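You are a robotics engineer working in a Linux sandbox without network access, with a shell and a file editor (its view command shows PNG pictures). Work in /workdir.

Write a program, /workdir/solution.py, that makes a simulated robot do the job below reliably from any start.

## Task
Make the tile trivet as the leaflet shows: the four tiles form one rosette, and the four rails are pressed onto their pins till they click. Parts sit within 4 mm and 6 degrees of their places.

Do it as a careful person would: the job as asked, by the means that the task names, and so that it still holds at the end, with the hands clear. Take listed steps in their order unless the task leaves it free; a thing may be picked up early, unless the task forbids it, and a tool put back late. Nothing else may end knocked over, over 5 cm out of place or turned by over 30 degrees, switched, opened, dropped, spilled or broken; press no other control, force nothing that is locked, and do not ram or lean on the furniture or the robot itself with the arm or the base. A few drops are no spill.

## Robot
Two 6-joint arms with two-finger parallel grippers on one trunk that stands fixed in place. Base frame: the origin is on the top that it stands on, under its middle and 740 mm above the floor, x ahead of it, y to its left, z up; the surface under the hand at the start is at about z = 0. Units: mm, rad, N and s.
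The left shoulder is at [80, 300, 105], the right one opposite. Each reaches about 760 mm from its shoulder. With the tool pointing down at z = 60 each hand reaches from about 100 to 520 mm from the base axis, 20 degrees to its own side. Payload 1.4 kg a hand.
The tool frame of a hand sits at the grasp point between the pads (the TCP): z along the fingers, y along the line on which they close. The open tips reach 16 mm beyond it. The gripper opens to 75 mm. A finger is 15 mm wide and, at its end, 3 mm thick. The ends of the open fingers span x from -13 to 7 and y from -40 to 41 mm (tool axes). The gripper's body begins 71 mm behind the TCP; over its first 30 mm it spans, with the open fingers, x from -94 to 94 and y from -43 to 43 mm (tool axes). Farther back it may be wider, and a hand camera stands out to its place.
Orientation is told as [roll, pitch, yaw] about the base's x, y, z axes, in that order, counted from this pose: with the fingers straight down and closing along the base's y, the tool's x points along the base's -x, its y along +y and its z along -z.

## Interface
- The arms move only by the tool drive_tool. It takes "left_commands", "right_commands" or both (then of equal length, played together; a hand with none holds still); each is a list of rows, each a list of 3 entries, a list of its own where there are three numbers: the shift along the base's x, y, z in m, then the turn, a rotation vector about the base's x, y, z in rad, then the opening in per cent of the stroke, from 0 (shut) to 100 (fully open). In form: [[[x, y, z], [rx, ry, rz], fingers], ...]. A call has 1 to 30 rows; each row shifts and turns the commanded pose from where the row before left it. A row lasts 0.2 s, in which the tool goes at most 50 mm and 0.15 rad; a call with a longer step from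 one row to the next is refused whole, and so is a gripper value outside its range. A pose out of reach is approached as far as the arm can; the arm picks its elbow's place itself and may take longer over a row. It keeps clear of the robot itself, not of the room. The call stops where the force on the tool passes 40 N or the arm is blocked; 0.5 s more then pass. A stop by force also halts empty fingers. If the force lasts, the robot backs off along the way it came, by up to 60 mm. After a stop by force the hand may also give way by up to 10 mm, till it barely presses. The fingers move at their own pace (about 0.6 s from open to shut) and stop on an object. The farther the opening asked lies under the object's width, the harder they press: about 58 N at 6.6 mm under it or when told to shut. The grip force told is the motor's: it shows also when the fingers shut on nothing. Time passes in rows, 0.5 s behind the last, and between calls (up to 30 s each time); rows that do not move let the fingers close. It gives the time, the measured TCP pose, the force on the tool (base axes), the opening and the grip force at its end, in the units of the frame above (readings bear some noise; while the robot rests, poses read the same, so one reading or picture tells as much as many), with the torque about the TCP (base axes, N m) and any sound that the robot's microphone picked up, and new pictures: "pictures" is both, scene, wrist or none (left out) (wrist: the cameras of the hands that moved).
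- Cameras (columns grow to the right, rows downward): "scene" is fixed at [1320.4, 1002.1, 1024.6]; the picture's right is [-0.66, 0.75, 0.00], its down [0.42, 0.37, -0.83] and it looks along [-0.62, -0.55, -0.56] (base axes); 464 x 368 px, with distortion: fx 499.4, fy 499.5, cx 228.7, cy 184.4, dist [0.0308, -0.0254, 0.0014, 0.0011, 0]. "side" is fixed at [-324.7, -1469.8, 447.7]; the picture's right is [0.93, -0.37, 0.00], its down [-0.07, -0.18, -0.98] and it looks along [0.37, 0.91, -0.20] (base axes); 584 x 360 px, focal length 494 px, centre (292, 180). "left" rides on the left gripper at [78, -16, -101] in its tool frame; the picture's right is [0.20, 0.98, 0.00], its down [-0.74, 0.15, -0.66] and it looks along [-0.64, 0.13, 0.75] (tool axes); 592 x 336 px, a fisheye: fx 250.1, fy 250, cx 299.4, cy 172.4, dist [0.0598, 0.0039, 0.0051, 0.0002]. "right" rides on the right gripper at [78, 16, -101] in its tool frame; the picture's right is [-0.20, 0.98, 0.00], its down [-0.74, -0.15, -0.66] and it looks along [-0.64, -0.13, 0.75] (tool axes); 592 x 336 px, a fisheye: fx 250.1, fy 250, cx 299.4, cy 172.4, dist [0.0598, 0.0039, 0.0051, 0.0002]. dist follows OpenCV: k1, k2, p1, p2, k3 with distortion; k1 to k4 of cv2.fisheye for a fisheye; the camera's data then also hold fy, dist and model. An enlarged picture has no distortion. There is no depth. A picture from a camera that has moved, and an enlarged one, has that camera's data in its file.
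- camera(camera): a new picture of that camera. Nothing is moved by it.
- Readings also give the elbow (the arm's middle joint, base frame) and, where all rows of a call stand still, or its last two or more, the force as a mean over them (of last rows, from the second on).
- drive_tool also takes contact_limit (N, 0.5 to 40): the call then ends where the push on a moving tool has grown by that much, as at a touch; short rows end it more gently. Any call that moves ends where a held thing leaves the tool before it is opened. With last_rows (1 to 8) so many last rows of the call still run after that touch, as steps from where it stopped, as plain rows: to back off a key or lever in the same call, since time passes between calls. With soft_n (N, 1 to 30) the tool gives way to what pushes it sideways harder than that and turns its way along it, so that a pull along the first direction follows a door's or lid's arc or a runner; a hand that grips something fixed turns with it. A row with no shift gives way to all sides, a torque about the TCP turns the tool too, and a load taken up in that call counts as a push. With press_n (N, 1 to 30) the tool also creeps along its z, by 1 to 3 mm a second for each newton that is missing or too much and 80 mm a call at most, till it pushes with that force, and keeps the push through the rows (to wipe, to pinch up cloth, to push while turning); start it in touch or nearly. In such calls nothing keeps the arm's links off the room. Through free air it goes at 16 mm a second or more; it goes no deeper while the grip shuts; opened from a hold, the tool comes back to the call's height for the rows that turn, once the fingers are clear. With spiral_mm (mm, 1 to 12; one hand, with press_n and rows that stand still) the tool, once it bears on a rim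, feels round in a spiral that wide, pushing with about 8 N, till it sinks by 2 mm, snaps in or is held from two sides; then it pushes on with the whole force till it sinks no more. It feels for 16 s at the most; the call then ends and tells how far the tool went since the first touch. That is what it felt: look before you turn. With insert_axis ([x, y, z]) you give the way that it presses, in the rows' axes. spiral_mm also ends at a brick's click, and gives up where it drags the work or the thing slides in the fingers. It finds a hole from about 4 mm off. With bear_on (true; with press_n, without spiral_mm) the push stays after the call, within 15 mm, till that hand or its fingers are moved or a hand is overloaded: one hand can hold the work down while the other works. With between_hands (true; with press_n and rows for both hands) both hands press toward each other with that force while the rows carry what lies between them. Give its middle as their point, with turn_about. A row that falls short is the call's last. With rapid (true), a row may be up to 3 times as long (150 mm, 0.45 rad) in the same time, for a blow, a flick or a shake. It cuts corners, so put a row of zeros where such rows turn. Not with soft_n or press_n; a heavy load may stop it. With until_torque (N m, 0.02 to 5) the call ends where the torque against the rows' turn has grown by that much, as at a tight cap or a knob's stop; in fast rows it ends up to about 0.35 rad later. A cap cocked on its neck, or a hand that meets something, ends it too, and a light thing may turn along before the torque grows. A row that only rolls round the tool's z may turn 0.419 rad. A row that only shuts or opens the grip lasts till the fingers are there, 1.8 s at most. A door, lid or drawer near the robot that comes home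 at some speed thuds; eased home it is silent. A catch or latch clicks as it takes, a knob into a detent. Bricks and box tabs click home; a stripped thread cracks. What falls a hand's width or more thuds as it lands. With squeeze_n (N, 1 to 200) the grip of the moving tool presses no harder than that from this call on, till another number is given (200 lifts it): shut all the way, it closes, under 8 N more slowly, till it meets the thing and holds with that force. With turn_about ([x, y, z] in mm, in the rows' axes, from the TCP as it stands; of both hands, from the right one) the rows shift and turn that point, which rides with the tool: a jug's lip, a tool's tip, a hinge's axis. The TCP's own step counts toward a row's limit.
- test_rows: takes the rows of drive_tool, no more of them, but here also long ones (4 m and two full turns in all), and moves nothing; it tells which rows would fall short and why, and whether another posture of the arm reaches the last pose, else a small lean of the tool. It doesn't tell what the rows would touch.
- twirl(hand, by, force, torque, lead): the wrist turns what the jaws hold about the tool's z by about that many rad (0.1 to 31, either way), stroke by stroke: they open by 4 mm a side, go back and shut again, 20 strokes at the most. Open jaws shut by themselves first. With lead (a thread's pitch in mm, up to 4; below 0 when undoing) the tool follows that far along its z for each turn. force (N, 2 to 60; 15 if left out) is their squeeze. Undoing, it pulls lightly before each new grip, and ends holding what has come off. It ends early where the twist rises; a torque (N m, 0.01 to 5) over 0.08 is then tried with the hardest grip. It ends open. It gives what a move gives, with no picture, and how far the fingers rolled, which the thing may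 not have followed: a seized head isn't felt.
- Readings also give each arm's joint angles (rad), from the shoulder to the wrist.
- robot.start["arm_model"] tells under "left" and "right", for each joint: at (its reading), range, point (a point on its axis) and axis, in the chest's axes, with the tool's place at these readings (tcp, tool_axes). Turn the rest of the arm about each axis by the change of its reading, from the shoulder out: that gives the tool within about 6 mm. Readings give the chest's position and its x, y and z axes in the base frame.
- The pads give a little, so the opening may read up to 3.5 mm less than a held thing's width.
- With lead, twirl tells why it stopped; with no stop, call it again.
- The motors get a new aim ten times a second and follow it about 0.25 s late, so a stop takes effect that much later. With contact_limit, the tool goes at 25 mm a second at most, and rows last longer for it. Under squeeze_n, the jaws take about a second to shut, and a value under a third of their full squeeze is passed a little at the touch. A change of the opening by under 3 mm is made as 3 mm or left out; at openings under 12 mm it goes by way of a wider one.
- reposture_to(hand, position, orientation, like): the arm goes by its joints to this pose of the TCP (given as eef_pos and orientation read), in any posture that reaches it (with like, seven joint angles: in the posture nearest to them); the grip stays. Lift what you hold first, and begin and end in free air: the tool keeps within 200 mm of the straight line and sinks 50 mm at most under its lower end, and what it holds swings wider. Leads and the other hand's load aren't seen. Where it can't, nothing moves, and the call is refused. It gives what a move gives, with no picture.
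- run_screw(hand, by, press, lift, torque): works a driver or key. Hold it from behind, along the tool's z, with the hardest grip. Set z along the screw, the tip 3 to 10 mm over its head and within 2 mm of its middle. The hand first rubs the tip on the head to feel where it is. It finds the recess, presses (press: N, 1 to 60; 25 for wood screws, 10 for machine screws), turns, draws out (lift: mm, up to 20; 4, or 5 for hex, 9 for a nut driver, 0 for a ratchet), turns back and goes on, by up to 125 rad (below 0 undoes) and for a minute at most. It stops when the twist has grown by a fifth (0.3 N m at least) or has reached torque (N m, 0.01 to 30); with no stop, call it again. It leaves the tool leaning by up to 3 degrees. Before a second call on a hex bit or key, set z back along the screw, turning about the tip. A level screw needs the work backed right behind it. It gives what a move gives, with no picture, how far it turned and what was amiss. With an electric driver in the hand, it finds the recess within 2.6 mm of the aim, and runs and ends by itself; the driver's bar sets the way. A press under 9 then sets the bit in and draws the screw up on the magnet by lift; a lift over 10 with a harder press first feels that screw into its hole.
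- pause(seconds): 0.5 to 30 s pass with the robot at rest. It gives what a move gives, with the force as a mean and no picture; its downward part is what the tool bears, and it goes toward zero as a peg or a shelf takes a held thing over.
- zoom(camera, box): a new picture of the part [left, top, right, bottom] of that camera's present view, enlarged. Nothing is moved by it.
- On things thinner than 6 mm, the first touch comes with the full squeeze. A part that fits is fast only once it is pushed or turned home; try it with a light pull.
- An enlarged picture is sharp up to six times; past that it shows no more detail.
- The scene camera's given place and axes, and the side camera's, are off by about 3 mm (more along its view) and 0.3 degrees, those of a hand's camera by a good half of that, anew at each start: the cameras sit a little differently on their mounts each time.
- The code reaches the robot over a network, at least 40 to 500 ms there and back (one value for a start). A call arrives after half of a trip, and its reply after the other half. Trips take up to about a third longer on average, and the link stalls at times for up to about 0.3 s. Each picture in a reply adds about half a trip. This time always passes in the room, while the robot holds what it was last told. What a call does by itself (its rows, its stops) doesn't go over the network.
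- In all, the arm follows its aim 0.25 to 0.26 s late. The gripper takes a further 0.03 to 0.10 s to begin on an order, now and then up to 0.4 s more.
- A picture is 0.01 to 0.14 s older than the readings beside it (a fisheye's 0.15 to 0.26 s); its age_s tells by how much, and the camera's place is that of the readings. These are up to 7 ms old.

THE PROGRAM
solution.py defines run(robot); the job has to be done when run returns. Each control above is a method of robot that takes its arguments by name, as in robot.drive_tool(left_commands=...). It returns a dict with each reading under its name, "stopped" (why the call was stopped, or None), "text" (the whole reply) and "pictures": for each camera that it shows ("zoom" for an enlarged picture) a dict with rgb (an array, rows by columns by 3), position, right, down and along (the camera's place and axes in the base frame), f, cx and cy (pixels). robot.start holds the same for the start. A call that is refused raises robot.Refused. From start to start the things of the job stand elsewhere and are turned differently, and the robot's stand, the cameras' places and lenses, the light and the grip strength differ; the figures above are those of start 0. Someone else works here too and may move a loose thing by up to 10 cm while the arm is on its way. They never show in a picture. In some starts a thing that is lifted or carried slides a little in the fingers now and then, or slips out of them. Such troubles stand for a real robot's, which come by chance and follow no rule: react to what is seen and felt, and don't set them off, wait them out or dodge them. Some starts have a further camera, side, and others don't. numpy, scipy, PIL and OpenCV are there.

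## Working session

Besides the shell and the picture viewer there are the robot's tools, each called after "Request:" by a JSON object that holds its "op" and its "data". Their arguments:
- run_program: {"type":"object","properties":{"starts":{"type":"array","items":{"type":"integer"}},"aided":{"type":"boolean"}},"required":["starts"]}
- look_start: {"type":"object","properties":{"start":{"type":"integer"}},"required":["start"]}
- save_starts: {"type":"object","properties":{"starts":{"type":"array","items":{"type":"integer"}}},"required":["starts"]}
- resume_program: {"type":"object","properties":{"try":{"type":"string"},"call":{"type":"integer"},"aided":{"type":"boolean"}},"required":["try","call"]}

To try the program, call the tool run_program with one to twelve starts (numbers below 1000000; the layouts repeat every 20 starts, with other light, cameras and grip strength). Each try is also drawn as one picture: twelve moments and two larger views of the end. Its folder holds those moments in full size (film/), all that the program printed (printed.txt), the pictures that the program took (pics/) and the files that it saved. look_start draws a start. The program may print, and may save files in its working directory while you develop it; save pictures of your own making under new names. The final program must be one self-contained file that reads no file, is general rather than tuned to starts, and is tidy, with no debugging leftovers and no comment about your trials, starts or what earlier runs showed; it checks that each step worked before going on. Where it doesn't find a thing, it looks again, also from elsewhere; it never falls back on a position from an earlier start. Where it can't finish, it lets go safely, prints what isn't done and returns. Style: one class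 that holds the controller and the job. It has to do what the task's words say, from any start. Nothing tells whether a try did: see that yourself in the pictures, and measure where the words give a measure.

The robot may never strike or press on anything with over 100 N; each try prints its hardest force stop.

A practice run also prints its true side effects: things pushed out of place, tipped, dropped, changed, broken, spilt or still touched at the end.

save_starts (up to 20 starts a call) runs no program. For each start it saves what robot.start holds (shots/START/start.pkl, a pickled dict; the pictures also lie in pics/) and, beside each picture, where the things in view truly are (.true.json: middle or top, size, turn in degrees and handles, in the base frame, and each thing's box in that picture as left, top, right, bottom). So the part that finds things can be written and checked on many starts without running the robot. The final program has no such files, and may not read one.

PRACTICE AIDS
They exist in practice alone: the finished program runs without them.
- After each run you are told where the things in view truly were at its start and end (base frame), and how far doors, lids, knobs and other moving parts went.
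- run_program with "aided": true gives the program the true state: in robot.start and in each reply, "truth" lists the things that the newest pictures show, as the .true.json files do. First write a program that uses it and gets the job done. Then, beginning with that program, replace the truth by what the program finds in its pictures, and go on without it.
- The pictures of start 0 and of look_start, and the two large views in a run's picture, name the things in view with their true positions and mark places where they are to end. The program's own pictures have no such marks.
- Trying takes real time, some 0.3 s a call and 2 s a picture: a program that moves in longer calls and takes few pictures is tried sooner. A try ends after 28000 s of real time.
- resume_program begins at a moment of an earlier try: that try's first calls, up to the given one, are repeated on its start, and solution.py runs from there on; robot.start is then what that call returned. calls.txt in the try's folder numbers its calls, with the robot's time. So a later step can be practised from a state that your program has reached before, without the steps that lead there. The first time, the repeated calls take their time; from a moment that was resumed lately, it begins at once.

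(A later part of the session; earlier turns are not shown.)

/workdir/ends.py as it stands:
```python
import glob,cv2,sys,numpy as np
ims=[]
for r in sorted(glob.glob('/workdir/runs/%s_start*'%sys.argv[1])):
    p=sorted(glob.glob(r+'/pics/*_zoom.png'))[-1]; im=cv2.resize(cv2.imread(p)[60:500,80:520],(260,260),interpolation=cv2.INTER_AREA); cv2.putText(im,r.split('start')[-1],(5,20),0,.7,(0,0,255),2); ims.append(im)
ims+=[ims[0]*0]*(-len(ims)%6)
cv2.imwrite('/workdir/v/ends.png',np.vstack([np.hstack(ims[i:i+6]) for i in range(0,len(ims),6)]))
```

```bash
cd /workdir && cat src/50_motion.py
```

```text
# ---------------------------------------------------------------- the job

# Where each hand looks from: azimuth, radius, height, lean and roll (see station).
SURVEY = [(45, 250, 160, 5), (5, 230, 160, 5), (-35, 250, 160, 5), (-55, 330, 150, 10),
          (-28, 380, 140, 12), (12, 370, 140, 12)]
SEARCH = [(15, 400, 130, 8, 80), (-20, 400, 130, 8, -80), (-50, 400, 130, 8, 80), (-60, 270, 150, 0, -80),
          (-15, 240, 150, 0, 80), (40, 300, 150, 0, -80)]
PARK = (45, 270, 150)


class TrivetJob:
    """The controller and the job. A step that goes wrong raises RuntimeError and is begun anew after a look round."""

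    def __init__(self, robot):
        self.robot, self.reading = robot, robot.start
        self.arms = [make_arm(robot.start, hand) for hand in HANDS]
        self.base, self.fitted, self.loose, self.boards, self.stands = None, [], [], [], []
        self.marks, self.clicked = [], False

    def things(self):
        bare = [thing(BASE, np.eye(4))] + [thing(PIN, flat(x, y, 11)) for x, y in PINS]
        return self.loose + self.boards + self.stands + carried(self.base, bare + self.fitted)

    # ------------------------------------------------------------ moving

    def joints(self, arm):
        return inverse(arm, read_pose(self.reading, arm.hand))

    def tool(self, arm):
        return correction(arm, self.joints(arm)) @ read_pose(self.reading, arm.hand)

    def gap(self, arm):
        return self.reading[arm.hand + "_finger_gap"]

    def send(self, arm, rows, **options):
        for first in range(0, len(rows), 30):
            commands = [[list(row[:3] / 1000), list(row[3:]), arm.opening] for row in rows[first:first + 30]]
            self.reading = self.robot.drive_tool(**{arm.hand + "_commands": commands}, **options)
            self.clicked |= "snap" in self.reading["text"]
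            if self.reading["stopped"]:
                break
        if arm.held and abs(self.gap(arm) + 1.5 - width_of(arm.held.shape, inv(arm.held.pose))) > 4:
            part, arm.held = arm.held, None
            raise RuntimeError("the %s isn't between the fingers as it should be" % part.shape.name)
        return not self.reading["stopped"]

    def drive(self, arm, path, stride=40.0):
        """Lead the tool through the poses; False if something stopped it.

        Joints that go far are sent a little ahead against their friction. A small lag behind the last goal is mostly
        chance, so only a part of it is made up."""
        last = self.joints(arm)
        lag = np.clip(arm.goal - last, -2 * STICTION, 2 * STICTION)
        rows, aim = [], forward(arm, last + arm.lead + 0.4 * lag) @ arm.tool
        for arm.goal in (posture(arm, T) for T in path):
            arm.lead = np.where(np.abs(arm.goal - last) > 6 * STICTION, np.sign(arm.goal - last) * STICTION, arm.lead)
            T = forward(arm, arm.goal + arm.lead) @ arm.tool
            step = row_between(aim, T)
            count = int(max(norm(step[:3]) / stride, norm(step[3:]) / 0.14)) + 1
            rows, aim, last = rows + [step / count] * count, T, arm.goal
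        return self.send(arm, rows)

    def miss(self, arm, goal, lever=40):
        """How far the tool is off a pose, with its turn counted at the end of a lever."""
        return norm(twist(inv(self.tool(arm)) @ goal) * [1, 1, 1, lever, lever, lever])

    def reach(self, arm, goal, tolerance=1.5, tries=3, stride=12.0):
        """Go straight to a pose and make up for what the soft joints leave of the way; gives what is still missing."""
        for _ in range(tries):
            if not self.drive(arm, [goal], stride) or self.miss(arm, goal) < tolerance:
                break
        return self.miss(arm, goal)

    def travel(self, arm, goal):
        """Up, across and down to the goal, with the other hand out of the way."""
        for other in self.arms:
            if other is not arm and not other.parked and arm.parked:
                self.park(other)
        arm.parked = False
        for _ in range(3):
            if self.tool(arm)[2, 3] < TRAVEL_HEIGHT - 32:
                self.reach(arm, raised(self.tool(arm), 25), 8)
            first, last = overhead(arm, self.tool(arm)), overhead(arm, goal)
            self.drive(arm, [first] + sweep(arm, first, last, self.stands) + [goal])
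            if self.miss(arm, goal, 100) < 15:
                return
        raise RuntimeError("the %s hand doesn't get where it is sent" % arm.hand)

    def park(self, arm):
        self.travel(arm, station(arm, *PARK))
        arm.parked = True

    def press(self, arm):
        """Press straight down with the fingertips, ever harder till something clicks, and ease off the same way."""
        poses = [pressing(arm, self.joints(arm), force) for force in range(0, 37, 3)]
        rows, sent = [row_between(a, b) for a, b in zip(poses, poses[1:])], 0
        for count in (5, 7, 9, 11, 12):
            if not self.send(arm, rows[sent:count] + [np.zeros(6)]):
                return
            sent = count
            if self.clicked:
                break
        self.send(arm, [-row for row in reversed(rows[:sent])])

    def set_gap(self, arm, gap):
        arm.opening = float(np.clip(gap / STROKE * 100, 0, 100))
        self.send(arm, [np.zeros(6)])

    # ------------------------------------------------------------ seeing

    def view(self, arm, box):
        reply = self.robot.zoom(camera=arm.hand, box=box)
        self.clicked |= "snap" in reply["text"]
        return make_view(arm, self.reading, reply["pictures"]["zoom"])

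    def measure_mount(self, arm):
        """Find the camera's place on the gripper from how it sees the open fingertips."""
        self.set_gap(arm, STROKE)
        view = self.view(arm, FINGER_BOX)
        view.free[:] = 1
        tool = camera_pose(view) @ inv(arm.mount)
        found = fit(view, fingertip_edges(self.gap(arm)), tool, (3, 3, 3, 1e-4, 1e-4, 1e-4), 7)
        if found.score > 0.5:
            arm.mount = inv(found.to_camera)

    def look_round(self, stations):
        views = []
        for arm in self.arms:
            for spot in stations:
                self.travel(arm, station(arm, *spot))
                if arm.opening:
                    self.set_gap(arm, 0)
                views.append(self.view(arm, WIDE_BOX))
            self.park(arm)
        return views

    def take_stock(self, views, heights):
        """Find the base, the loose parts with their tops at about these heights, and what else stands there.

        What shows in several pictures also tells how far off the arms' readings are. False if the base isn't found."""
        sights = sorted(filter(None, (find_base(view, self.fitted) for view in views)), key=lambda f: -f.score * f.seen)
        if not sights:
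            return False
        best = sights[0].pose
        marks = [landmark([f for f in sights if apart(BASE, like(f.pose, best), best) < 70], level=True)]
        calibrate(self.arms, self.marks + marks)
        wanted = [shape for shape, _ in STEPS[len(self.fitted):]]
        shapes = [shape for shape in (TILE, LONG, SHORT) if any(shape is other for other in wanted)]
        found = [find for height in heights for find in candidates(views, shapes, height)]
        marks += [landmark(group) for group in clusters(found)]
        calibrate(self.arms, self.marks + marks)
        self.marks = self.marks or marks
        base = agreed(marks[0], camera_pose)[0]
        if self.base is None:  # the tiles are pushed home away from the left arm
            base = base if base[:2, 1] @ (base[:2, 3] - self.arms[0].points[0][:2]) > 0 else base @ HALF_TURN
        elif not self.fitted:
            base = like(base, self.base)
        plate, found = thing(BASE, base), list(rated(found, views))
        self.base, self.boards, self.stands = base, find_boards(views, plate), self.stands or find_leaflet(views)
        self.loose = [with_top(merged(part, found), self.loose, self.boards + [plate])
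                      for part in select(found, wanted, [plate] + carried(base, self.fitted), 1.33)]
        return True

    def survey(self, thorough):
        """Look over the table with both hands, and from further places if something is missing."""
        views = self.look_round(SURVEY)
        if thorough or not self.take_stock(views, [18]) or len(self.loose) + len(self.fitted) < len(STEPS):
            if not self.take_stock(views + self.look_round(SEARCH), [18, 31]):
                raise RuntimeError("the base isn't in sight")

    def inspect(self, arm, part):
        """Measure a loose part from just above it."""
        view = self.view(arm, WORK_BOX)
        spread = (6, 6, 4, 0.08 if part.shape is TILE else 0.02, 0.08, 0.08)
        guesses = (turn_about(Z, part.pose[:3, 3], yaw) @ pose(p=shift) @ part.pose
                   for yaw in (0, 0.1, -0.1) for shift in NEARBY)
        found = best_of((fit(view, part.shape.lone, guess, spread, 8) for guess in guesses), 0.88)
        if found.score < 0.6 or found.seen < 0.35:
            raise RuntimeError("the %s isn't where it was" % part.shape.name)
        part.pose = squared(part.shape, found.pose)

    def measure_hold(self, arm, view):
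        """Measure how the part sits between the fingers. Close to the base, other edges crowd its outline;
        so a hold that is known stands for as long as the part's holes or print stay where they were."""
        tool, shape = camera_pose(view) @ inv(arm.mount), arm.held.shape
        marks = shape.edges[shape.edges[:, CHANGE].any(axis=1)]
        if not arm.hold_known or fit(view, marks, tool @ arm.held.pose, (0.1,) * 3 + (0.002,) * 3, 1).score < 0.6:
            held = centred(arm.held.pose)
            turn, middle = pose(held[:3, :3]), tool @ pose(p=held[:3, 3])
            edges, spread = moved_edges(shape.edges, turn), (4, 0.6, 3, 0.012, 0.08, 0.012)
            guesses = (middle @ pose(rot(pitch * Y), shift * X)
                       for shift in (0, 8, -8, 16, -16) for pitch in (0, 0.15, -0.15, 0.3, -0.3))
            best = best_of((fit(view, edges, guess, spread, 6) for guess in guesses), 0.8)
            if best.score < 0.5:
                raise RuntimeError("the %s has slid in the fingers" % shape.name)
            arm.held.pose, arm.hold_known = inv(tool) @ best.pose @ turn, True
        return thing(shape, tool @ arm.held.pose)

    def watch(self, arm, placed=()):
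        """Measure the base and the held part in one picture. Placed are parts on the base that aren't fitted yet."""
        view = self.view(arm, WORK_BOX)
        held = [self.measure_hold(arm, view)] if arm.held else []
        spread, others = (6, 6, 4, 0.02, 0.02, 0.04), held + carried(self.base, placed)
        guesses = (self.base @ pose(p=shift / 2) for shift in NEARBY)
        found = best_of((fit_base(view, self.fitted, guess, spread, 8, others) for guess in guesses), 0.86)
        if found.score < 0.6:
            found = find_base(view, self.fitted, held)
            if not found:
                raise RuntimeError("the base isn't where it was")
        self.base = found.pose if self.fitted else like(found.pose, self.base)
        return view

    def measure(self, arm, part):
        """Measure a part that lies on the base; its pose counts from the base's."""
        view, spread = self.watch(arm, [part]), (5, 5, 3, 0.03, 0.05, 0.08)
        found = fit(view, part.shape.edges, self.base @ part.pose, spread, 7, carried(self.base, self.fitted))
        if found.score < 0.55:
            raise RuntimeError("the %s isn't on its place" % part.shape.name)
        part.pose = inv(self.base) @ found.pose

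    # ------------------------------------------------------------ planning

    def direct(self, part, place, things):
        """The best way to take a part straight to its place."""
        if quarters(part.pose):
            return Record(cost=UNREACHABLE)
        if part.shape is TILE:
            lie, goals = flat(0, 0, 0, yaw_of(place)), [self.base @ LANDING @ place]
        else:
            lie, goals = np.eye(4), [self.base @ raised(place, 8) @ turn for turn in (np.eye(4), HALF_TURN)]
        return best_move(takes(self.arms, part, lie, things), goals, things)

    def detour(self, part, place, things):
        """The best way to a spot from which the part can go on: in another grip, in the other hand, or rolled over."""
        things = [other for other in things if other is not part]
        lies = [rolled(quarters(part.pose) * np.pi / 2)] + [flat(0, 0, 0, np.pi / 2)] * (part.shape is TILE)
        moves = [move for lie in lies for move in takes(self.arms, part, lie, things)]
        moves = sorted(moves, key=lambda move: move.cost)[:24]
        spots = free_spots(self.arms, part.shape, things)[:300] if moves else []
        (rest, tipped), options = rolled_on(part), []
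        for spot, turn in product(spots, (np.eye(4), HALF_TURN)):
            move = best_move(moves, [spot @ turn @ rest @ tipped], things)
            if move.cost < UNREACHABLE:
                move.rest = spot @ turn @ rest
                move.cost += DETOUR_COST
                if not quarters(rest):
                    move.cost += min(self.direct(thing(part.shape, move.rest), place, things).cost, 60)
                options.append(move)
                if move.cost < DETOUR_COST + moves[0].cost + 0.15 * len(options):
                    break
        return min(options, key=lambda move: move.cost, default=Record(cost=UNREACHABLE))

    def plan(self, shape, place):
        """Choose the part for this place, with the later places in mind, and the way to move it.

        A part that lies on the base or on another part goes first."""
        things, parts = self.things(), [part for part in self.loose if part.shape is shape]
        if not parts:
            raise RuntimeError("no %s is in sight" % shape.name)
        beneath = self.loose + [thing(BASE, self.base)]
        parts = [part for part in parts if any(lies_over(part, other) for other in beneath)] or parts
        places = [place] + [later for other, later in STEPS[len(self.fitted) + 1:] if other is shape]
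        moves = [[self.direct(part, goal, things) for goal in places] for part in parts]
        costs = np.array([[min(move.cost, 2 * DETOUR_COST) for move in row] for row in moves])
        rows, columns = linear_sum_assignment(costs - UNREACHABLE * (np.arange(len(places)) == 0))
        row = rows[columns == 0][0]
        move = moves[row][0]
        if move.cost > DETOUR_COST + 2:
            move = min(move, self.detour(parts[row], place, things), key=lambda option: option.cost)
        if move.cost >= UNREACHABLE:
            raise RuntimeError("the %s is out of reach" % shape.name)
        return move

    # ------------------------------------------------------------ handling

    def pick(self, arm, part, grip):
        self.travel(arm, part.pose @ backed(grip, HOVER))
        self.set_gap(arm, width_of(part.shape, grip) + 14)
        for _ in range(3):
            self.inspect(arm, part)
            if self.miss(arm, part.pose @ backed(grip, HOVER)) < 9:
                break
            self.reach(arm, part.pose @ backed(grip, HOVER), 4)
        self.reach(arm, part.pose @ backed(grip, 12), 2.5, 2)
        if self.reach(arm, part.pose @ grip, 1.5, 4, 5) > 4:
            raise RuntimeError("the fingers don't get down beside the %s" % part.shape.name)
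        arm.held, arm.origin = thing(part.shape, centred(inv(self.tool(arm)) @ part.pose)), part.pose
        self.loose = [other for other in self.loose if other is not part]
        self.set_gap(arm, 0)
        self.drive(arm, [part.pose @ backed(grip, 20)], 10)

    def release(self, arm, extra):
        """Open the fingers by so much and draw them back; gives where the part was let go."""
        part, grip = thing(arm.held.shape, self.tool(arm) @ arm.held.pose), inv(arm.held.pose)
        arm.held = None
        self.set_gap(arm, width_of(part.shape, grip) + extra)
        self.reach(arm, part.pose @ backed(grip, 26), 7, 3, 9)
        return part

    def set_down(self, arm, goal, rest):
        """Let the held part go at the goal, from where it settles to its rest."""
        self.travel(arm, raised(goal, 20) @ inv(arm.held.pose))
        self.reach(arm, goal @ inv(arm.held.pose), 2.0, 2, 6)
        self.loose.append(thing(self.release(arm, 8).shape, rest))

    def held_pose(self, arm):
        """Where the held part is, counted from the base."""
        return inv(self.base) @ self.tool(arm) @ arm.held.pose

    def bring(self, arm, place, tolerance=1.5, tries=1, stride=3.0):
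        """Move the held part to a pose counted from the base."""
        return self.reach(arm, self.base @ place @ inv(arm.held.pose), tolerance, tries, stride)

    def align(self, arm, place, tolerance, tries=8):
        """Bring the held part over a pose on the base, as the hand's camera sees both, and to about that height."""
        corners, arm.hold_known = arm.held.shape.corners * 0.8, False
        for attempt in range(tries):
            self.watch(arm)
            miss = apply(self.held_pose(arm), corners) - apply(place, corners)
            if norm(miss[:, :2], axis=1).max() < tolerance * (1 + 0.08 * attempt) and np.abs(miss[:, 2]).max() < 3:
                return
            if np.abs(miss[:, :2]).max() > 20:
                self.travel(arm, self.base @ raised(place, 14) @ inv(arm.held.pose))
            else:
                self.bring(arm, place, tolerance, 2, 5.0)

    def lay_tile(self, arm, place):
        """Set the tile down with room for the fingers, and slide it against its neighbour on one side."""
        self.align(arm, pose(p=(3.5, 0, 19)) @ LANDING @ place, 2.0)
        self.bring(arm, pose(p=(3, 0, 2.5)) @ LANDING @ place, 2.0, 3, 4.0)
        self.watch(arm)
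        if self.held_pose(arm)[2, 3] > place[2, 3] + 7.5:
            raise RuntimeError("the tile doesn't get down to the plate")
        self.bring(arm, pose(p=(-1, 0, 0.5)) @ LANDING @ place, 1.2, 3)
        return self.release(arm, 4)

    def hang_rail(self, arm, place):
        """Lower the rail onto its pins, a little away from its neighbours; after a miss, aim against the drift."""
        holes = [(x, 0, 0) for x in np.array([-1, 1]) * arm.held.shape.holes]
        aside = -0.5 * Y * bool(self.fitted)
        drift = np.zeros(3)
        for _ in range(9):
            aim = pose(p=aside - drift) @ place
            self.align(arm, raised(aim, 15.5), 0.9)
            for height in (10, 4.5):
                self.bring(arm, raised(aim, height), stride=2.0)
            self.bring(arm, raised(self.held_pose(arm), place[2, 3] + 4 - self.held_pose(arm)[2, 3]))
            self.watch(arm)
            miss = apply(self.held_pose(arm), holes) - apply(place, holes)
            if self.clicked or (miss[:, 2].max() < 8.3 and np.abs(miss[:, :2]).max() < 2):
                return self.release(arm, 5)
            drift = np.clip(0.7 * drift + 0.4 * (miss.mean(axis=0) - aside), -1, 1) * [1, 1, 0]
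            self.bring(arm, raised(self.held_pose(arm), 22 - miss[:, 2].mean()), 3, 3)
        raise RuntimeError("the %s doesn't go onto its pins" % arm.held.shape.name)

    def hover(self, arm, spot, height):
        """Bring shut fingertips over a spot on the base, flat across its y; gives the arm and its pose on the spot."""
        points, things = np.vstack([finger_points(0, 0.5), BODY]), self.stands + self.loose
        options = [(cost + strain(other, self.base @ spot @ grip, points, things) + 4 * (other is not arm)
                    + self.miss(other, self.base @ spot @ grip, 100) / 300, other, grip)
                   for other in self.arms for grip, cost in grips(Record(half=np.zeros(3)), np.eye(4), [0], 0)]
        cost, arm, grip = min(options, key=lambda option: option[0])
        if cost >= UNREACHABLE:
            raise RuntimeError("the base is out of reach")
        goal = self.base @ raised(spot, height) @ grip
        if self.miss(arm, goal, 100) < 70:
            self.drive(arm, [goal], 20)
        else:
            self.travel(arm, goal)
        if arm.opening:
            self.set_gap(arm, 0)
        return arm, grip

    def press_rail(self, arm, rail, place):
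        """Press the rail home with the fingertips till it clicks, in the middle and if need be by each pin."""
        for along in np.array([0, 0.8, -0.8]) * rail.shape.holes:
            spot, start = place @ flat(along, 0, rail.shape.half[2]), self.tool(arm)
            arm, grip = self.hover(arm, spot, 20)
            if self.miss(arm, start) > 60:
                self.watch(arm, [rail])
            self.reach(arm, self.base @ raised(spot, 7) @ grip, 2.0, 2, 6)
            self.reach(arm, self.base @ spot @ grip, 2.5, 1, 3)
            self.press(arm)
            self.reach(arm, self.base @ raised(spot, 24) @ grip, 6, 3)
            if self.clicked:
                return
        self.measure(arm, rail)
        if alike(rail, thing(rail.shape, place), 6.5):  # down on its pins without a click: it lies upside down
            self.loose.append(thing(rail.shape, self.base @ place @ rolled(np.pi)))
        raise RuntimeError("the %s doesn't click" % rail.shape.name)

    def shove(self, arm, tile, place, axis, allowed, beyond):
        """Push a tile toward the corner along one axis of the base, if it has more slack than allowed; gives the arm.

        The fingers are sent a little beyond the point where the tile is tight."""
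        aside = tile.pose[0, 3] - place[0, 3] if axis else -13 * np.sign(place[1, 3])
        end = flat(*place[:3, 3], 0 if axis else np.pi / 2) @ flat(aside, -TILE.half[1] - 3.7, -1)
        arm, grip = self.hover(arm, end @ flat(0, -slack_of(tile, place)[axis] - 4), 24)
        self.measure(arm, tile)
        if rise(tile, place) > 6.5:
            raise RuntimeError("the tile doesn't lie flat on the plate")
        slack = slack_of(tile, place)[axis]
        start = end @ flat(0, -slack - 4)
        if slack > allowed and self.miss(arm, self.base @ raised(start, 24) @ grip) < 20:
            self.reach(arm, self.base @ raised(start, 11) @ grip, 2.0, 2)
            self.reach(arm, self.base @ start @ grip, 2.0, 2, 5)
            self.reach(arm, self.base @ end @ flat(0, beyond) @ grip, 1.5, 3, 4)
            self.drive(arm, [self.base @ end @ flat(0, -3, height) @ grip for height in (0, 26)], 12)
            tile.pose[axis, 3] = place[axis, 3]
            self.measure(arm, tile)
        return arm

    def push_tile(self, arm, tile, place):
        """Push the tile into the corner, across and along in turn and a bit farther each time, till it is tight."""
        for attempt in range(8):
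            axis, allowed = 1 - attempt % 2, 1.2 + 0.1 * attempt
            if not attempt or slack_of(tile, place)[axis] > allowed:
                arm = self.shove(arm, tile, place, axis, 0.8, 1.7 + 0.25 * attempt)
            if slack_of(tile, place).max() < allowed:
                return
        raise RuntimeError("the tile doesn't go into its place")

    def make_room(self):
        """Before a rail closes the frame, push back the tiles next to its place if they have crept toward it."""
        arm = min(self.arms, key=lambda arm: arm.parked)
        if not any(lies_over(part, thing(BASE, self.base)) for part in self.loose):
            for index, axis in NEIGHBOURS.get(len(self.fitted), []):
                with suppress(RuntimeError):
                    arm = self.shove(arm, self.fitted[index], STEPS[index][1], axis, 1.9, 2.2)

    # ------------------------------------------------------------ the steps

    def fetch(self, shape, place):
        """Put a part roughly in its place; gives the arm that did it and the part."""
        for _ in range(4):
            self.make_room()
            move = self.plan(shape, place)
            arm = move.arm
            arm.tried += [move.part.pose @ move.grip, move.goal @ move.grip]
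            self.pick(arm, move.part, move.grip)
            if hasattr(move, "rest"):
                self.set_down(arm, move.goal, move.rest)
                continue
            place = place if shape is TILE else like(place, inv(self.base) @ move.goal)
            self.travel(arm, self.base @ raised(LANDING @ place if shape is TILE else place, 27) @ inv(arm.held.pose))
            part = self.lay_tile(arm, place) if shape is TILE else self.hang_rail(arm, place)
            return arm, thing(shape, inv(self.base) @ part.pose)
        raise RuntimeError("the %s can't be brought to its place" % shape.name)

    def fit_part(self, shape, place):
        """Do one step of the leaflet, with the part that already lies in its place if there is one."""
        self.clicked = False
        near, within = (pose(p=(3, -5, 0)) @ place, 13) if shape is TILE else (place, 7)
        for index, part in enumerate(carried(inv(self.base), self.loose)):
            if alike(part, thing(shape, near), within) and rise(part, place) < 5.5 and not quarters(part.pose):
                arm = self.arms[0]
                del self.loose[index]
                break
        else:
            arm, part = self.fetch(shape, place)
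        if shape is TILE:
            self.push_tile(arm, part, place)
        else:
            self.press_rail(arm, part, place)
        self.fitted.append(part if shape is TILE else thing(shape, place))
        for arm in self.arms:
            arm.tried = []

    def review(self):
        """Look at the finished trivet; gives the parts that aren't seen in their places."""
        arm, _ = self.hover(self.arms[0], flat(0, 0, 18.5), 60)
        view, parts, amiss = self.watch(arm), carried(self.base, self.fitted), []
        for part, (shape, place) in zip(parts, STEPS):
            others = [other for other in parts if other is not part]
            found = fit(view, shape.edges, part.pose, (3, 3, 1, 0.01, 0.01, 0.05), 5, others)
            astray = shape is TILE and norm((inv(self.base) @ found.pose - CENTRING @ place)[:2, 3]) > 4
            if found.seen > 0.3 and (found.score < 0.4 or astray):
                amiss.append(shape.name)
        return amiss

    def let_go(self):
        """Put back what a hand holds, and take both hands away."""
        for arm in self.arms:
            if arm.held:
                with suppress(RuntimeError):
                    self.set_down(arm, raised(arm.origin, 1), arm.origin)
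            if arm.held:  # the way back is barred
                self.reach(arm, raised(self.tool(arm), 2 * TIP - self.tool(arm)[2, 3]), 5)
                self.release(arm, 8)
            elif self.gap(arm) > 3 and not arm.opening:
                self.set_gap(arm, self.gap(arm) + 8)
        for arm in self.arms:
            if not arm.parked:
                self.park(arm)

    def run(self):
        troubles, setbacks, amiss = (RuntimeError, ValueError, self.robot.Refused), 0, None
        for arm in self.arms:
            with suppress(*troubles):
                self.park(arm)
                self.measure_mount(arm)
        while amiss is None and setbacks < 8:
            try:
                self.let_go()
                self.survey(thorough=setbacks > 1)
                for step in STEPS[len(self.fitted):]:
                    self.fit_part(*step)
                    setbacks = 0
                amiss = self.review()
            except troubles as trouble:
                print("Setback:", trouble)
                setbacks += 1
        for _ in range(2):
            with suppress(*troubles):
                self.let_go()
        missing = [shape.name for shape, _ in STEPS[len(self.fitted):]] + (amiss or [])
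        print("Not done, not in place: " + ", ".join(missing) if missing else "The trivet is assembled.")


def run(robot):
    TrivetJob(robot).run()
```

View /workdir/runs/029_start1015/film.png

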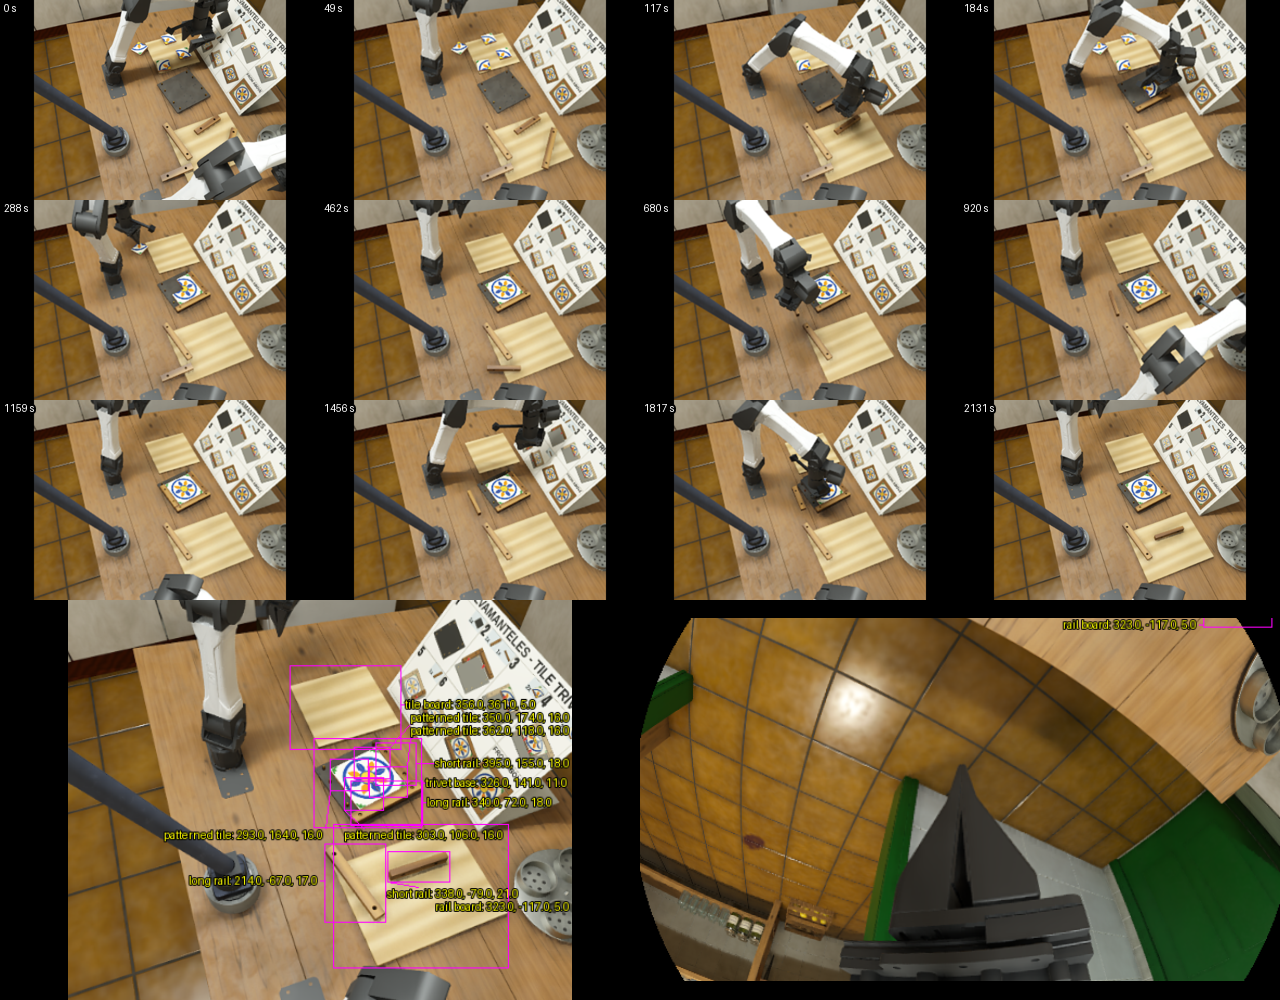

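```bash
cd /workdir && ls runs/029_start1015/pics | wc -l && ls runs/029_start1015/pics | head -5; ls runs/029_start1015/film; head -30 runs/029_start1015/calls.txt | cut -c1-200; python3 ends.py 029; cat src/20_shapes.py
```

```text
574
000_left.json
000_left.png
000_right.json
000_right.png
000_scene.json
00_0s.png
01_49s.png
02_117s.png
03_184s.png
04_288s.png
05_462s.png
06_680s.png
07_920s.png
08_1159s.png
09_1456s.png
10_1817s.png
11_2131s.png
1 3.0 s drive_tool
2 3.9 s drive_tool
3 4.1 s zoom
4 7.2 s drive_tool
5 8.1 s drive_tool
6 8.2 s zoom
7 10.2 s drive_tool
8 11.6 s drive_tool
9 11.8 s zoom
10 14.5 s drive_tool
11 14.7 s zoom
12 17.4 s drive_tool
13 17.6 s zoom
14 19.9 s drive_tool
15 20.1 s zoom
16 22.6 s drive_tool
17 22.8 s zoom
18 25.7 s drive_tool
19 25.9 s zoom
20 28.8 s drive_tool
21 30.7 s drive_tool
22 32.1 s drive_tool
23 32.3 s zoom
24 35.0 s drive_tool
25 35.2 s zoom
26 38.0 s drive_tool
27 38.1 s zoom
28 40.5 s drive_tool
29 40.6 s zoom
30 43.2 s drive_tool


# ---------------------------------------------------------------- shapes
# A shape is a box with points on the edges that show in a picture. Each point is a row of six vectors:
# its place, the edge's direction, the way across it, the normals of the two faces that meet there, and
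# the change of colour on that way (zero for any change); then whether it shows only as an outline between
# two hues, which shadows leave alone, and its weight.

PLACE, ALONG, ACROSS, FACE_A, FACE_B, CHANGE = (slice(first, first + 3) for first in range(0, 18, 3))
OUTLINE, WEIGHT = 18, 19
ANY = np.zeros(3)
PINS = [(sx * x, sy * y) for (x, y), sx, sy in product(((64, 70.5), (70.5, 34)), (-1, 1), (-1, 1))]


def edge_point(place, along, across, faces, change, outline=False, weight=1.0):
    return np.r_[place, along, across, faces[0], faces[1], change, outline, weight]


def box_edges(half, step, change=ANY, outline=False, inset=0.3, weights=(1.0, 1.0, 1.0)):
    """Points along a box's edges; rounded edges show a little inside of it."""
    rows = []
    for axis, s1, s2 in product(range(3), (-1, 1), (-1, 1)):
        along, a, b = np.roll(np.eye(3), -axis, axis=0) * [[1], [s1], [s2]]
        count = int(2 * half[axis] / step)
        for s in (np.arange(count) + 0.5) / max(count, 1) * 2 - 1:
            place = (s * along + a + b) * half - (a + b) * inset
            rows.append(edge_point(place, along, a + b, (a, b), change, outline, weights[axis]))
    return rows


def painted(corners, z, change, weight=1.0):
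    """Points midway between the corners of a line on a level face; across is to its right."""
    corners = np.c_[corners, np.full(len(corners), z)]
    faces = [Z * np.sign(z)] * 2
    return [edge_point((a + b) / 2, (b - a) / norm(b - a), cross(b - a, Z) / norm(b - a), faces, change, False, weight)
            for a, b in zip(corners, corners[1:])]


def arc(centre, radius, first, last, count):
    angles = np.radians(np.linspace(first, last, count + 1))
    return np.c_[np.cos(angles), np.sin(angles)] * radius / np.cos((angles[1] - angles[0]) / 2) + centre


def halved(corners):
    corners = np.array(corners, float)
    return np.insert(corners, np.arange(1, len(corners)), (corners[1:] + corners[:-1]) / 2, axis=0)


def make_shape(name, half, rows, period, ends=()):
    """Past the ends along the named axes, the shape's lone edges have points that count against it."""
    edges = np.array(rows)
    lone = [edges]
    for axis in ends:
        lengthwise = (np.abs(edges[:, ALONG][:, axis]) > 0.99) & (edges[:, ACROSS] @ Z != 0)
        past = edges[lengthwise & (np.abs(edges[:, axis]) > half[axis] - 22)]
        past[:, axis] = np.sign(past[:, axis]) * (2 * half[axis] + 4) - past[:, axis]
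        past[:, WEIGHT] *= -1.5
        lone.append(past)
    half = np.array(half, float)
    core = np.array(list(product(*(np.linspace(4 - h, h - 4, int(h / 5) + 1) for h in half[:2]), [0])))
    corners = np.array(list(product((-1, 1), repeat=3))) * half
    return Record(name=name, half=half, edges=edges, lone=np.vstack(lone), period=np.radians(period), core=core,
                  corners=corners)


def tile_shape():
    """The yellow corner, which goes to the rosette's middle, is the one at -x, -y."""
    corner, from_blue = np.array([-28.65, -28.65]), np.array([0.8, 0.6, 0.1])
    rows = painted(arc(corner, 14.35, 8, 82, 5), 5, [-0.7, -0.55, 0.4])
    rows += painted(arc(corner, 46.2, 3, 87, 14), 5, -from_blue) + painted(arc(corner, 53.05, 3, 87, 16), 5, from_blue)
    for line, change in (([(43.6, 0.0), (35.3, 6.0), (25.3, 7.6), (16.9, 3.0)], from_blue),
                         ([(14.2, 9.7), (23.5, 12.3), (29.3, 20.4), (30.9, 30.9)], [0, 0.4, 0.9]),
                         ([(46.7, 46.7), (52.6, 47.8), (54.3, 40.2)], [0.7, 0.4, 0.6])):
        line = halved(line) + corner
        rows += painted(line, 5, change) + painted(line[::-1, ::-1], 5, change)
    return make_shape("tile", (29, 29, 5), rows, 360)


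def rail_shape(name, length, holes):
    half = np.array([length / 2, 11, 6.5])
    rows = box_edges(half, 4.3, inset=(0.33, 0.06, 0.1), weights=(0.6, 1.2, 0.6))
    for x, z in product((-holes, holes), (-6.4, 6.4)):
        rows += painted(arc((x, 0), 4.04, 0, 360, 12), z, [0.75, 0.55, 0.35], 1.5)
    return Record(holes=holes, **vars(make_shape(name, half, rows, 180, (0,))))


def base_shape():
    half = np.array([82.5, 82.5, 5.5])
    rows = [row for row in box_edges(half, 6.5, [2, 0, -2], True, 0.5) if row[2] > 4.6]
    profile = np.array([(3.2, 5.5), (3.2, 13.0), (1.7, 16.2)])
    for x, y in PINS:
        for angle in np.arange(12) * np.pi / 6:
            out = rot(angle * Z) @ X
            faces = [-Z, out, 0.9 * out + 0.44 * Z, Z]
            for i, (radius, z) in enumerate(profile):
                place = [x, y, z] + radius * out
                rows.append(edge_point(place, cross(Z, out), faces[i] + faces[i + 1], faces[i:i + 2], 2.5 * Z, True))
    return make_shape("base", half, rows, 180)


def sheet_shape(name, half, change, period):
    """Something flat that is brighter than what lies round it."""
    rows = [row for row in box_edges(np.array(half), 9, change) if row[2] > 0 and row[5] == 0]
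    return make_shape(name, half, rows, period, (0, 1))


def fingertip_edges(gap):
    """The outline of the two fingertips as the hand's camera sees them, in the tool's frame."""
    corners = np.array([(-24.4, 0, -8), (-6, 0, TIP), (5.6, 0, TIP), (5.6, 2.75, TIP), (6.3, 6.3, -8)]) + gap / 2 * Y
    stretches = (-Y, (0, 0.9, 10), 1), (-Y, (0.25, 0.8, 3), 1), (Z, (0.35, 0.65, 2), 3), (Y, (0.12, 1, 10), 1)
    return np.array([edge_point((a + s * (b - a)) * mirror, (b - a) / norm(b - a) * mirror, out * mirror, (X, X),
                                [0.6, 0.55, 0.4], False, weight)
                     for mirror in ([1, 1, 1], [1, -1, 1])
                     for a, b, (out, steps, weight) in zip(corners, corners[1:], stretches)
                     for s in np.linspace(*steps)])


def moved_edges(edges, T):
    edges = edges.copy()
    edges[:, :CHANGE.start] = (edges[:, :CHANGE.start].reshape(-1, 3) @ T[:3, :3].T).reshape(len(edges), -1)
    edges[:, PLACE] += T[:3, 3]
    return edges


TILE, BASE = tile_shape(), base_shape()
LONG, SHORT = rail_shape("long rail", 163, 64), rail_shape("short rail", 117, 34)
BOARDS = [sheet_shape("board", (length / 2, 100, 5), [-0.5, -0.7, -0.5], period)
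          for length, period in ((200, 90), (260, 180))]
LEAFLET = sheet_shape("leaflet", (148.5, 210, 1), [0.4, 0, -0.9], 360)
LEANING = pose(rot(-np.radians(63) * Y)) @ flat(LEAFLET.half[0], 0)
ON_SIDE, HALF_TURN = rolled(np.pi / 2), flat(0, 0, 0, np.pi)
LOOKALIKES = [np.eye(4), HALF_TURN, rolled(np.pi), rolled(np.pi) @ HALF_TURN]
PIN = Record(name="pin", half=np.array([3.3, 3.3, 5.5]))
STAND = Record(name="stand", half=np.array([160.0, 222, 100]))  # the leaflet with all that is behind it

# The leaflet's steps: each part and its place on the base, whose frame lies in the middle of its plate.
# The tiles are pushed tight into the corner of the first two rails.
STEPS = [(LONG, flat(0, 70.5, 12)), (SHORT, flat(-70.5, 0, 12, np.pi / 2)),
         (TILE, flat(-30.5, 30.5, 10.5, np.pi / 2)), (TILE, flat(27.5, 30.5, 10.5)),
         (TILE, flat(-30.5, -27.5, 10.5, np.pi)), (TILE, flat(27.5, -27.5, 10.5, -np.pi / 2)),
         (SHORT, flat(70.5, 0, 12, np.pi / 2)), (LONG, flat(0, -70.5, 12))]
CENTRING = flat(1.5, -1.5)  # from there to the middle of the finished frame
# For the steps that close the frame: the steps of the tiles beside that rail, and the base's axis that leads to it.
NEIGHBOURS = {6: [(5, 0), (3, 0)], 7: [(5, 1), (4, 1)]}


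def thing(shape, T):
    return Record(shape=shape, pose=T)


def carried(T, things):
    return [thing(part.shape, T @ part.pose) for part in things]


def outside(box, points):
    """How far each point lies outside a thing's box; below 0 it is inside."""
    return (np.abs(apply(inv(box.pose), points)) - box.shape.half).max(axis=-1)


def overlap(a, b):
    return min(outside(a, apply(b.pose, b.shape.core)).min(), outside(b, apply(a.pose, a.shape.core)).min()) < 0


def lies_over(part, other):
    points = apply(raised(part.pose, other.pose[2, 3] - part.pose[2, 3]), part.shape.core)
    return part.pose[2, 3] > other.pose[2, 3] + 3 and outside(other, points).min() < 3


def rise(part, place):
    """How far the part's highest corner stands above where it would be in a level place."""
    return apply(part.pose, part.shape.corners)[:, 2].max() - place[2, 3] - part.shape.half[2]


def apart(shape, a, b):
    """How far a shape's corners go from one pose to another."""
    return norm(apply(a, shape.corners) - apply(b, shape.corners), axis=1).max()


def like(T, other):
    """The pose of a thing that looks the same after half a turn, in the form nearest to another."""
    return max((T @ turn for turn in LOOKALIKES), key=lambda option: (option[:3, :3] * other[:3, :3]).sum())


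def alike(a, b, within):
    """Whether two things are of one shape and lie about the same."""
    return a.shape is b.shape and apart(a.shape, a.pose, b.pose if a.shape is TILE else like(b.pose, a.pose)) < within


def quarters(T):
    """By how many quarter turns a rail is rolled: 0 with its top up, 1 on its side, 2 upside down."""
    return round(np.arctan2(T[2, 1], T[2, 2]) / (np.pi / 2)) % 4


def squared(shape, T):
    """A rail's pose, taken to lie square on one of its faces."""
    return T if shape is TILE else T @ rolled(quarters(T) * np.pi / 2 - np.arctan2(T[2, 1], T[2, 2]))


def with_top(part, known, plates):
    """The part with a guess at which face is its top, for that doesn't show on a rail.

    It is the face that it was before, also if the rail has toppled since. Else a rail that lies flat has its top up,
    and one on its side has rolled off the plate next to it, top first."""
    if part.shape is TILE:
        return part
    for other in sorted(known, key=lambda other: norm((part.pose - other.pose)[:3, 3])):
        toppled = (quarters(part.pose) - quarters(other.pose)) % 2
        if alike(part, other, 45 if toppled else 130):
            way = np.sign(cross(Z, (part.pose - other.pose)[:3, 3]) @ other.pose[:3, 0])
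            return thing(part.shape, like(part.pose, other.pose @ rolled(toppled * way * np.pi / 2)))
    options = [part.pose, part.pose @ LOOKALIKES[3]][:1 + quarters(part.pose)]
    return thing(part.shape, max(options, key=lambda T: min(outside(other, apply(T, 15 * Z)) for other in plates)))
```

```bash
cd /workdir && ls runs/029_start1015/pics | grep png | wc -l; ls runs/029_start1015/pics | grep png | tr '\n' ' ' | cut -c1-600; echo; awk '$4=="zoom"{n++; printf "%d:%s(%s) ", n, $1, $2}' runs/029_start1015/calls.txt
```

```text
287
000_left.png 000_right.png 000_scene.png 000_side.png 003_zoom.png 007_zoom.png 010_zoom.png 013_zoom.png 015_zoom.png 018_zoom.png 020_zoom.png 023_zoom.png 028_zoom.png 030_zoom.png 033_zoom.png 035_zoom.png 038_zoom.png 040_zoom.png 046_zoom.png 054_zoom.png 057_zoom.png 060_zoom.png 065_zoom.png 084_zoom.png 096_zoom.png 099_zoom.png 1000_zoom.png 1003_zoom.png 1005_zoom.png 1008_zoom.png 1011_zoom.png 1013_zoom.png 1016_zoom.png 1018_zoom.png 101_zoom.png 1021_zoom.png 1024_zoom.png 1026_zoom.png 1029_zoom.png 1033_zoom.png 1046_zoom.png 1048_zoom.png 104_zoom.png 1052_zoom.png 1054_zoom.

1:3(4.1) 2:6(8.2) 3:9(11.8) 4:11(14.7) 5:13(17.6) 6:15(20.1) 7:17(22.8) 8:19(25.9) 9:23(32.3) 10:25(35.2) 11:27(38.1) 12:29(40.6) 13:31(43.3) 14:33(46.5) 15:37(73.3) 16:44(82.7) 17:46(84.3) 18:49(86.5) 19:53(90.4) 20:68(119.7) 21:78(132.9) 22:81(135.3) 23:83(136.4) 24:86(138.5) 25:89(140.5) 26:93(144.3) 27:107(169.1) 28:113(178.7) 29:115(180.2) 30:117(182.1) 31:125(190.4) 32:132(197.8) 33:134(203.6) 34:141(210.4) 35:144(215.5) 36:154(229.5) 37:156(230.8) 38:158(232.8) 39:166(241.0) 40:172(247.6) 41:175(253.3) 42:181(261.8) 43:183(263.3) 44:186(266.1) 45:193(273.6) 46:201(281.9) 47:204(289.0) 48:210(300.5) 49:212(301.8) 50:214(303.8) 51:221(310.9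) 52:226(316.8) 53:228(322.2) 54:230(323.6) 55:234(336.0) 56:243(349.9) 57:245(352.7) 58:247(355.6) 59:249(358.1) 60:251(360.9) 61:253(364.1) 62:256(368.9) 63:258(371.8) 64:260(374.6) 65:262(377.2) 66:264(379.9) 67:266(383.0) 68:269(414.4) 69:272(424.9) 70:274(430.6) 71:277(441.1) 72:280(451.1) 73:282(456.8) 74:285(468.0) 75:287(473.7) 76:290(484.2) 77:292(490.0) 78:294(495.5) 79:297(505.8) 80:300(545.8) 81:302(547.2) 82:307(564.1) 83:319(582.7) 84:321(584.2) 85:327(602.3) 86:332(613.7) 87:334(616.6) 88:336(619.5) 89:338(622.0) 90:340(624.7) 91:342(627.8) 92:345(632.6) 93:347(635.5) 94:349(638.4) 95:351(640.9) 96:353(643.6) 97:355(646.8) 98:358(653.3) 99:361(663.8) 100:363(669.5) 101:366(679.9) 102:369(689.8) 103:371(695.6) 104:374(706.7) 105:376(712.4) 106:379(722.8) 107:381(728.4) 108:383(734.0) 109:386(744.3) 110:389(784.3) 111:391(785.8) 112:396(803.6) 113:406(820.6) 114:408(823.5) 115:410(826.4) 116:412(828.9) 117:414(831.7) 118:416(834.8) 119:420(840.6) 120:422(843.5) 121:424(846.4) 122:426(848.9) 123:428(851.6) 124:430(854.7) 125:433(861.1) 126:436(871.5) 127:438(877.2) 128:441(887.6) 129:444(897.6) 130:446(903.1) 131:449(914.3) 132:451(920.0) 133:454(930.6) 134:456(936.3) 135:458(941.8) 136:461(952.2) 137:464(992.2) 138:466(993.5) 139:469(998.0) 140:482(1017.5) 141:484(1019.0) 142:487(1025.9) 143:497(1039.5) 144:500(1041.9) 145:504(1046.0) 146:508(1050.0) 147:511(1052.3) 148:515(1057.2) 149:519(1061.7) 150:522(1063.9) 151:525(1065.8) 152:528(1067.8) 153:532(1072.1) 154:536(1076.1) 155:539(1078.3) 156:543(1082.2) 157:579(1131.8) 158:582(1140.0) 159:584(1143.0) 160:586(1145.9) 161:588(1148.5) 162:590(1151.2) 163:592(1154.3) 164:595(1159.3) 165:597(1162.2) 166:599(1165.0) 167:601(1167.6) 168:603(1170.3) 169:605(1173.5) 170:608(1180.1) 171:611(1190.5) 172:613(1196.3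) 173:616(1206.7) 174:619(1216.7) 175:621(1222.2) 176:624(1233.5) 177:626(1239.2) 178:629(1249.6) 179:631(1255.3) 180:633(1260.8) 181:636(1271.2) 182:640(1312.6) 183:654(1336.2) 184:656(1337.6) 185:662(1343.8) 186:666(1358.5) 187:680(1379.3) 188:682(1380.6) 189:688(1398.4) 190:693(1409.4) 191:695(1412.2) 192:697(1415.1) 193:699(1417.6) 194:701(1420.3) 195:703(1423.4) 196:706(1428.4) 197:708(1431.3) 198:710(1434.2) 199:712(1436.7) 200:714(1439.4) 201:716(1442.5) 202:719(1449.1) 203:722(1459.5) 204:724(1465.2) 205:727(1475.6) 206:730(1485.6) 207:732(1491.3) 208:735(1502.5) 209:737(1508.1) 210:740(1518.5) 211:742(1524.2) 212:744(1529.7) 213:747(1540.0) 214:750(1580.0) 215:752(1581.4) 216:757(1599.4) 217:769(1616.4) 218:771(1617.7) 219:777(1635.6) 220:782(1646.5) 221:784(1649.4) 222:786(1652.3) 223:788(1654.8) 224:790(1657.6) 225:792(1660.7) 226:795(1665.7) 227:797(1668.6) 228:799(1671.5) 229:801(1674.0) 230:803(1676.7) 231:805(1679.8) 232:808(1686.3) 233:811(1696.7) 234:813(1702.4) 235:816(1712.8) 236:819(1723.0) 237:821(1728.8) 238:824(1739.9) 239:826(1745.7) 240:829(1756.0) 241:831(1761.7) 242:833(1767.2) 243:836(1777.6) 244:839(1817.6) 245:841(1819.0) 246:844(1822.2) 247:851(1829.9) 248:854(1832.5) 249:857(1834.5) 250:861(1838.8) 251:865(1842.8) 252:868(1845.0) 253:872(1848.6) 254:907(1898.2) 255:910(1906.6) 256:912(1909.5) 257:914(1912.4) 258:916(1914.9) 259:918(1917.6) 260:920(1920.7) 261:923(1925.5) 262:925(1928.4) 263:927(1931.3) 264:929(1933.7) 265:931(1936.5) 266:933(1939.7) 267:936(1946.2) 268:939(1956.5) 269:941(1962.2) 270:944(1972.6) 271:947(1982.6) 272:949(1988.3) 273:952(1999.5) 274:954(2005.2) 275:957(2015.6) 276:959(2021.3) 277:961(2026.8) 278:964(2036.8) 279:968(2078.2) 280:981(2101.4) 281:983(2102.8) 282:987(2118.1) 283:989(2119.2) 
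```

View /workdir/v/ends.png

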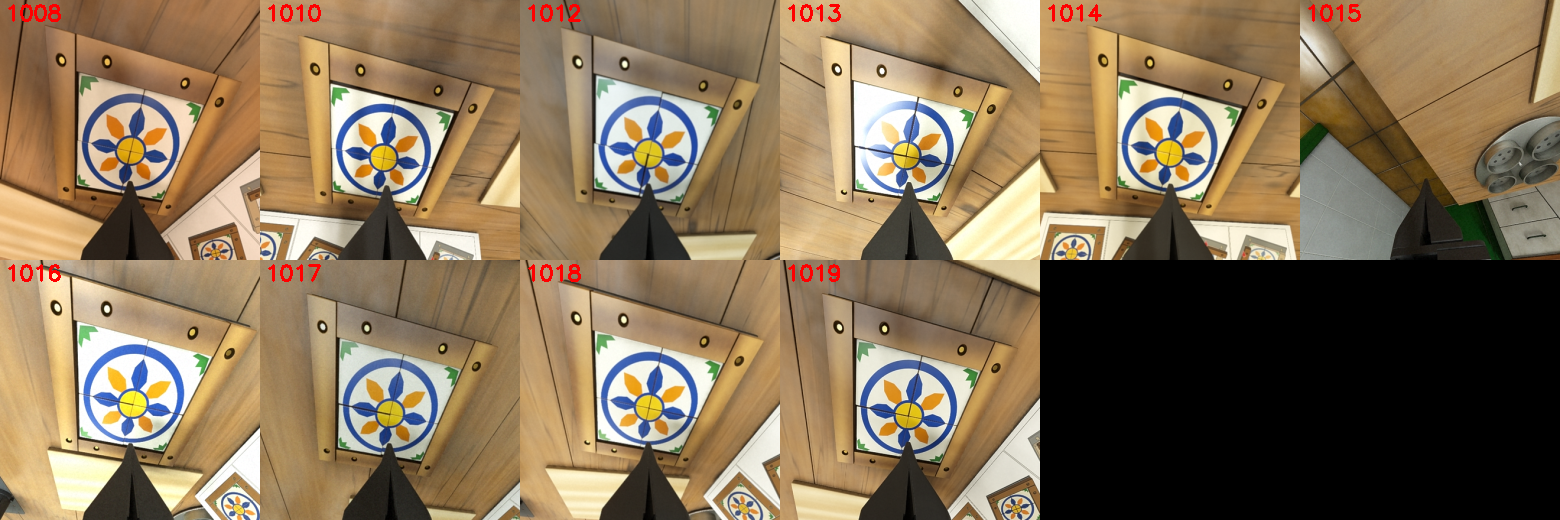

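```bash
cd /workdir && python3 - <<'E'
import glob,os,cv2,numpy as np
fs=sorted(glob.glob('runs/029_start1015/pics/*_zoom.png'),key=lambda f:int(os.path.basename(f).split('_')[0]))
def sheet(ns,out,cols=5,w=310):
    ims=[]
    for n in ns:
        im=cv2.resize(cv2.imread(fs[n-1]),(w,w),interpolation=cv2.INTER_AREA)
        cv2.putText(im,str(n),(3,20),0,.7,(0,0,255),2); ims.append(im)
    while len(ims)%cols: ims.append(np.zeros_like(ims[0]))
    cv2.imwrite(out,np.vstack([np.hstack(ims[i:i+cols]) for i in range(0,len(ims),cols)]))
sheet([55,82,85,112,139,142,143,156,157,182,185,186,189,216,219,246,253,254,279,282],'v/a.png')
E
```

```text
(no output)
```

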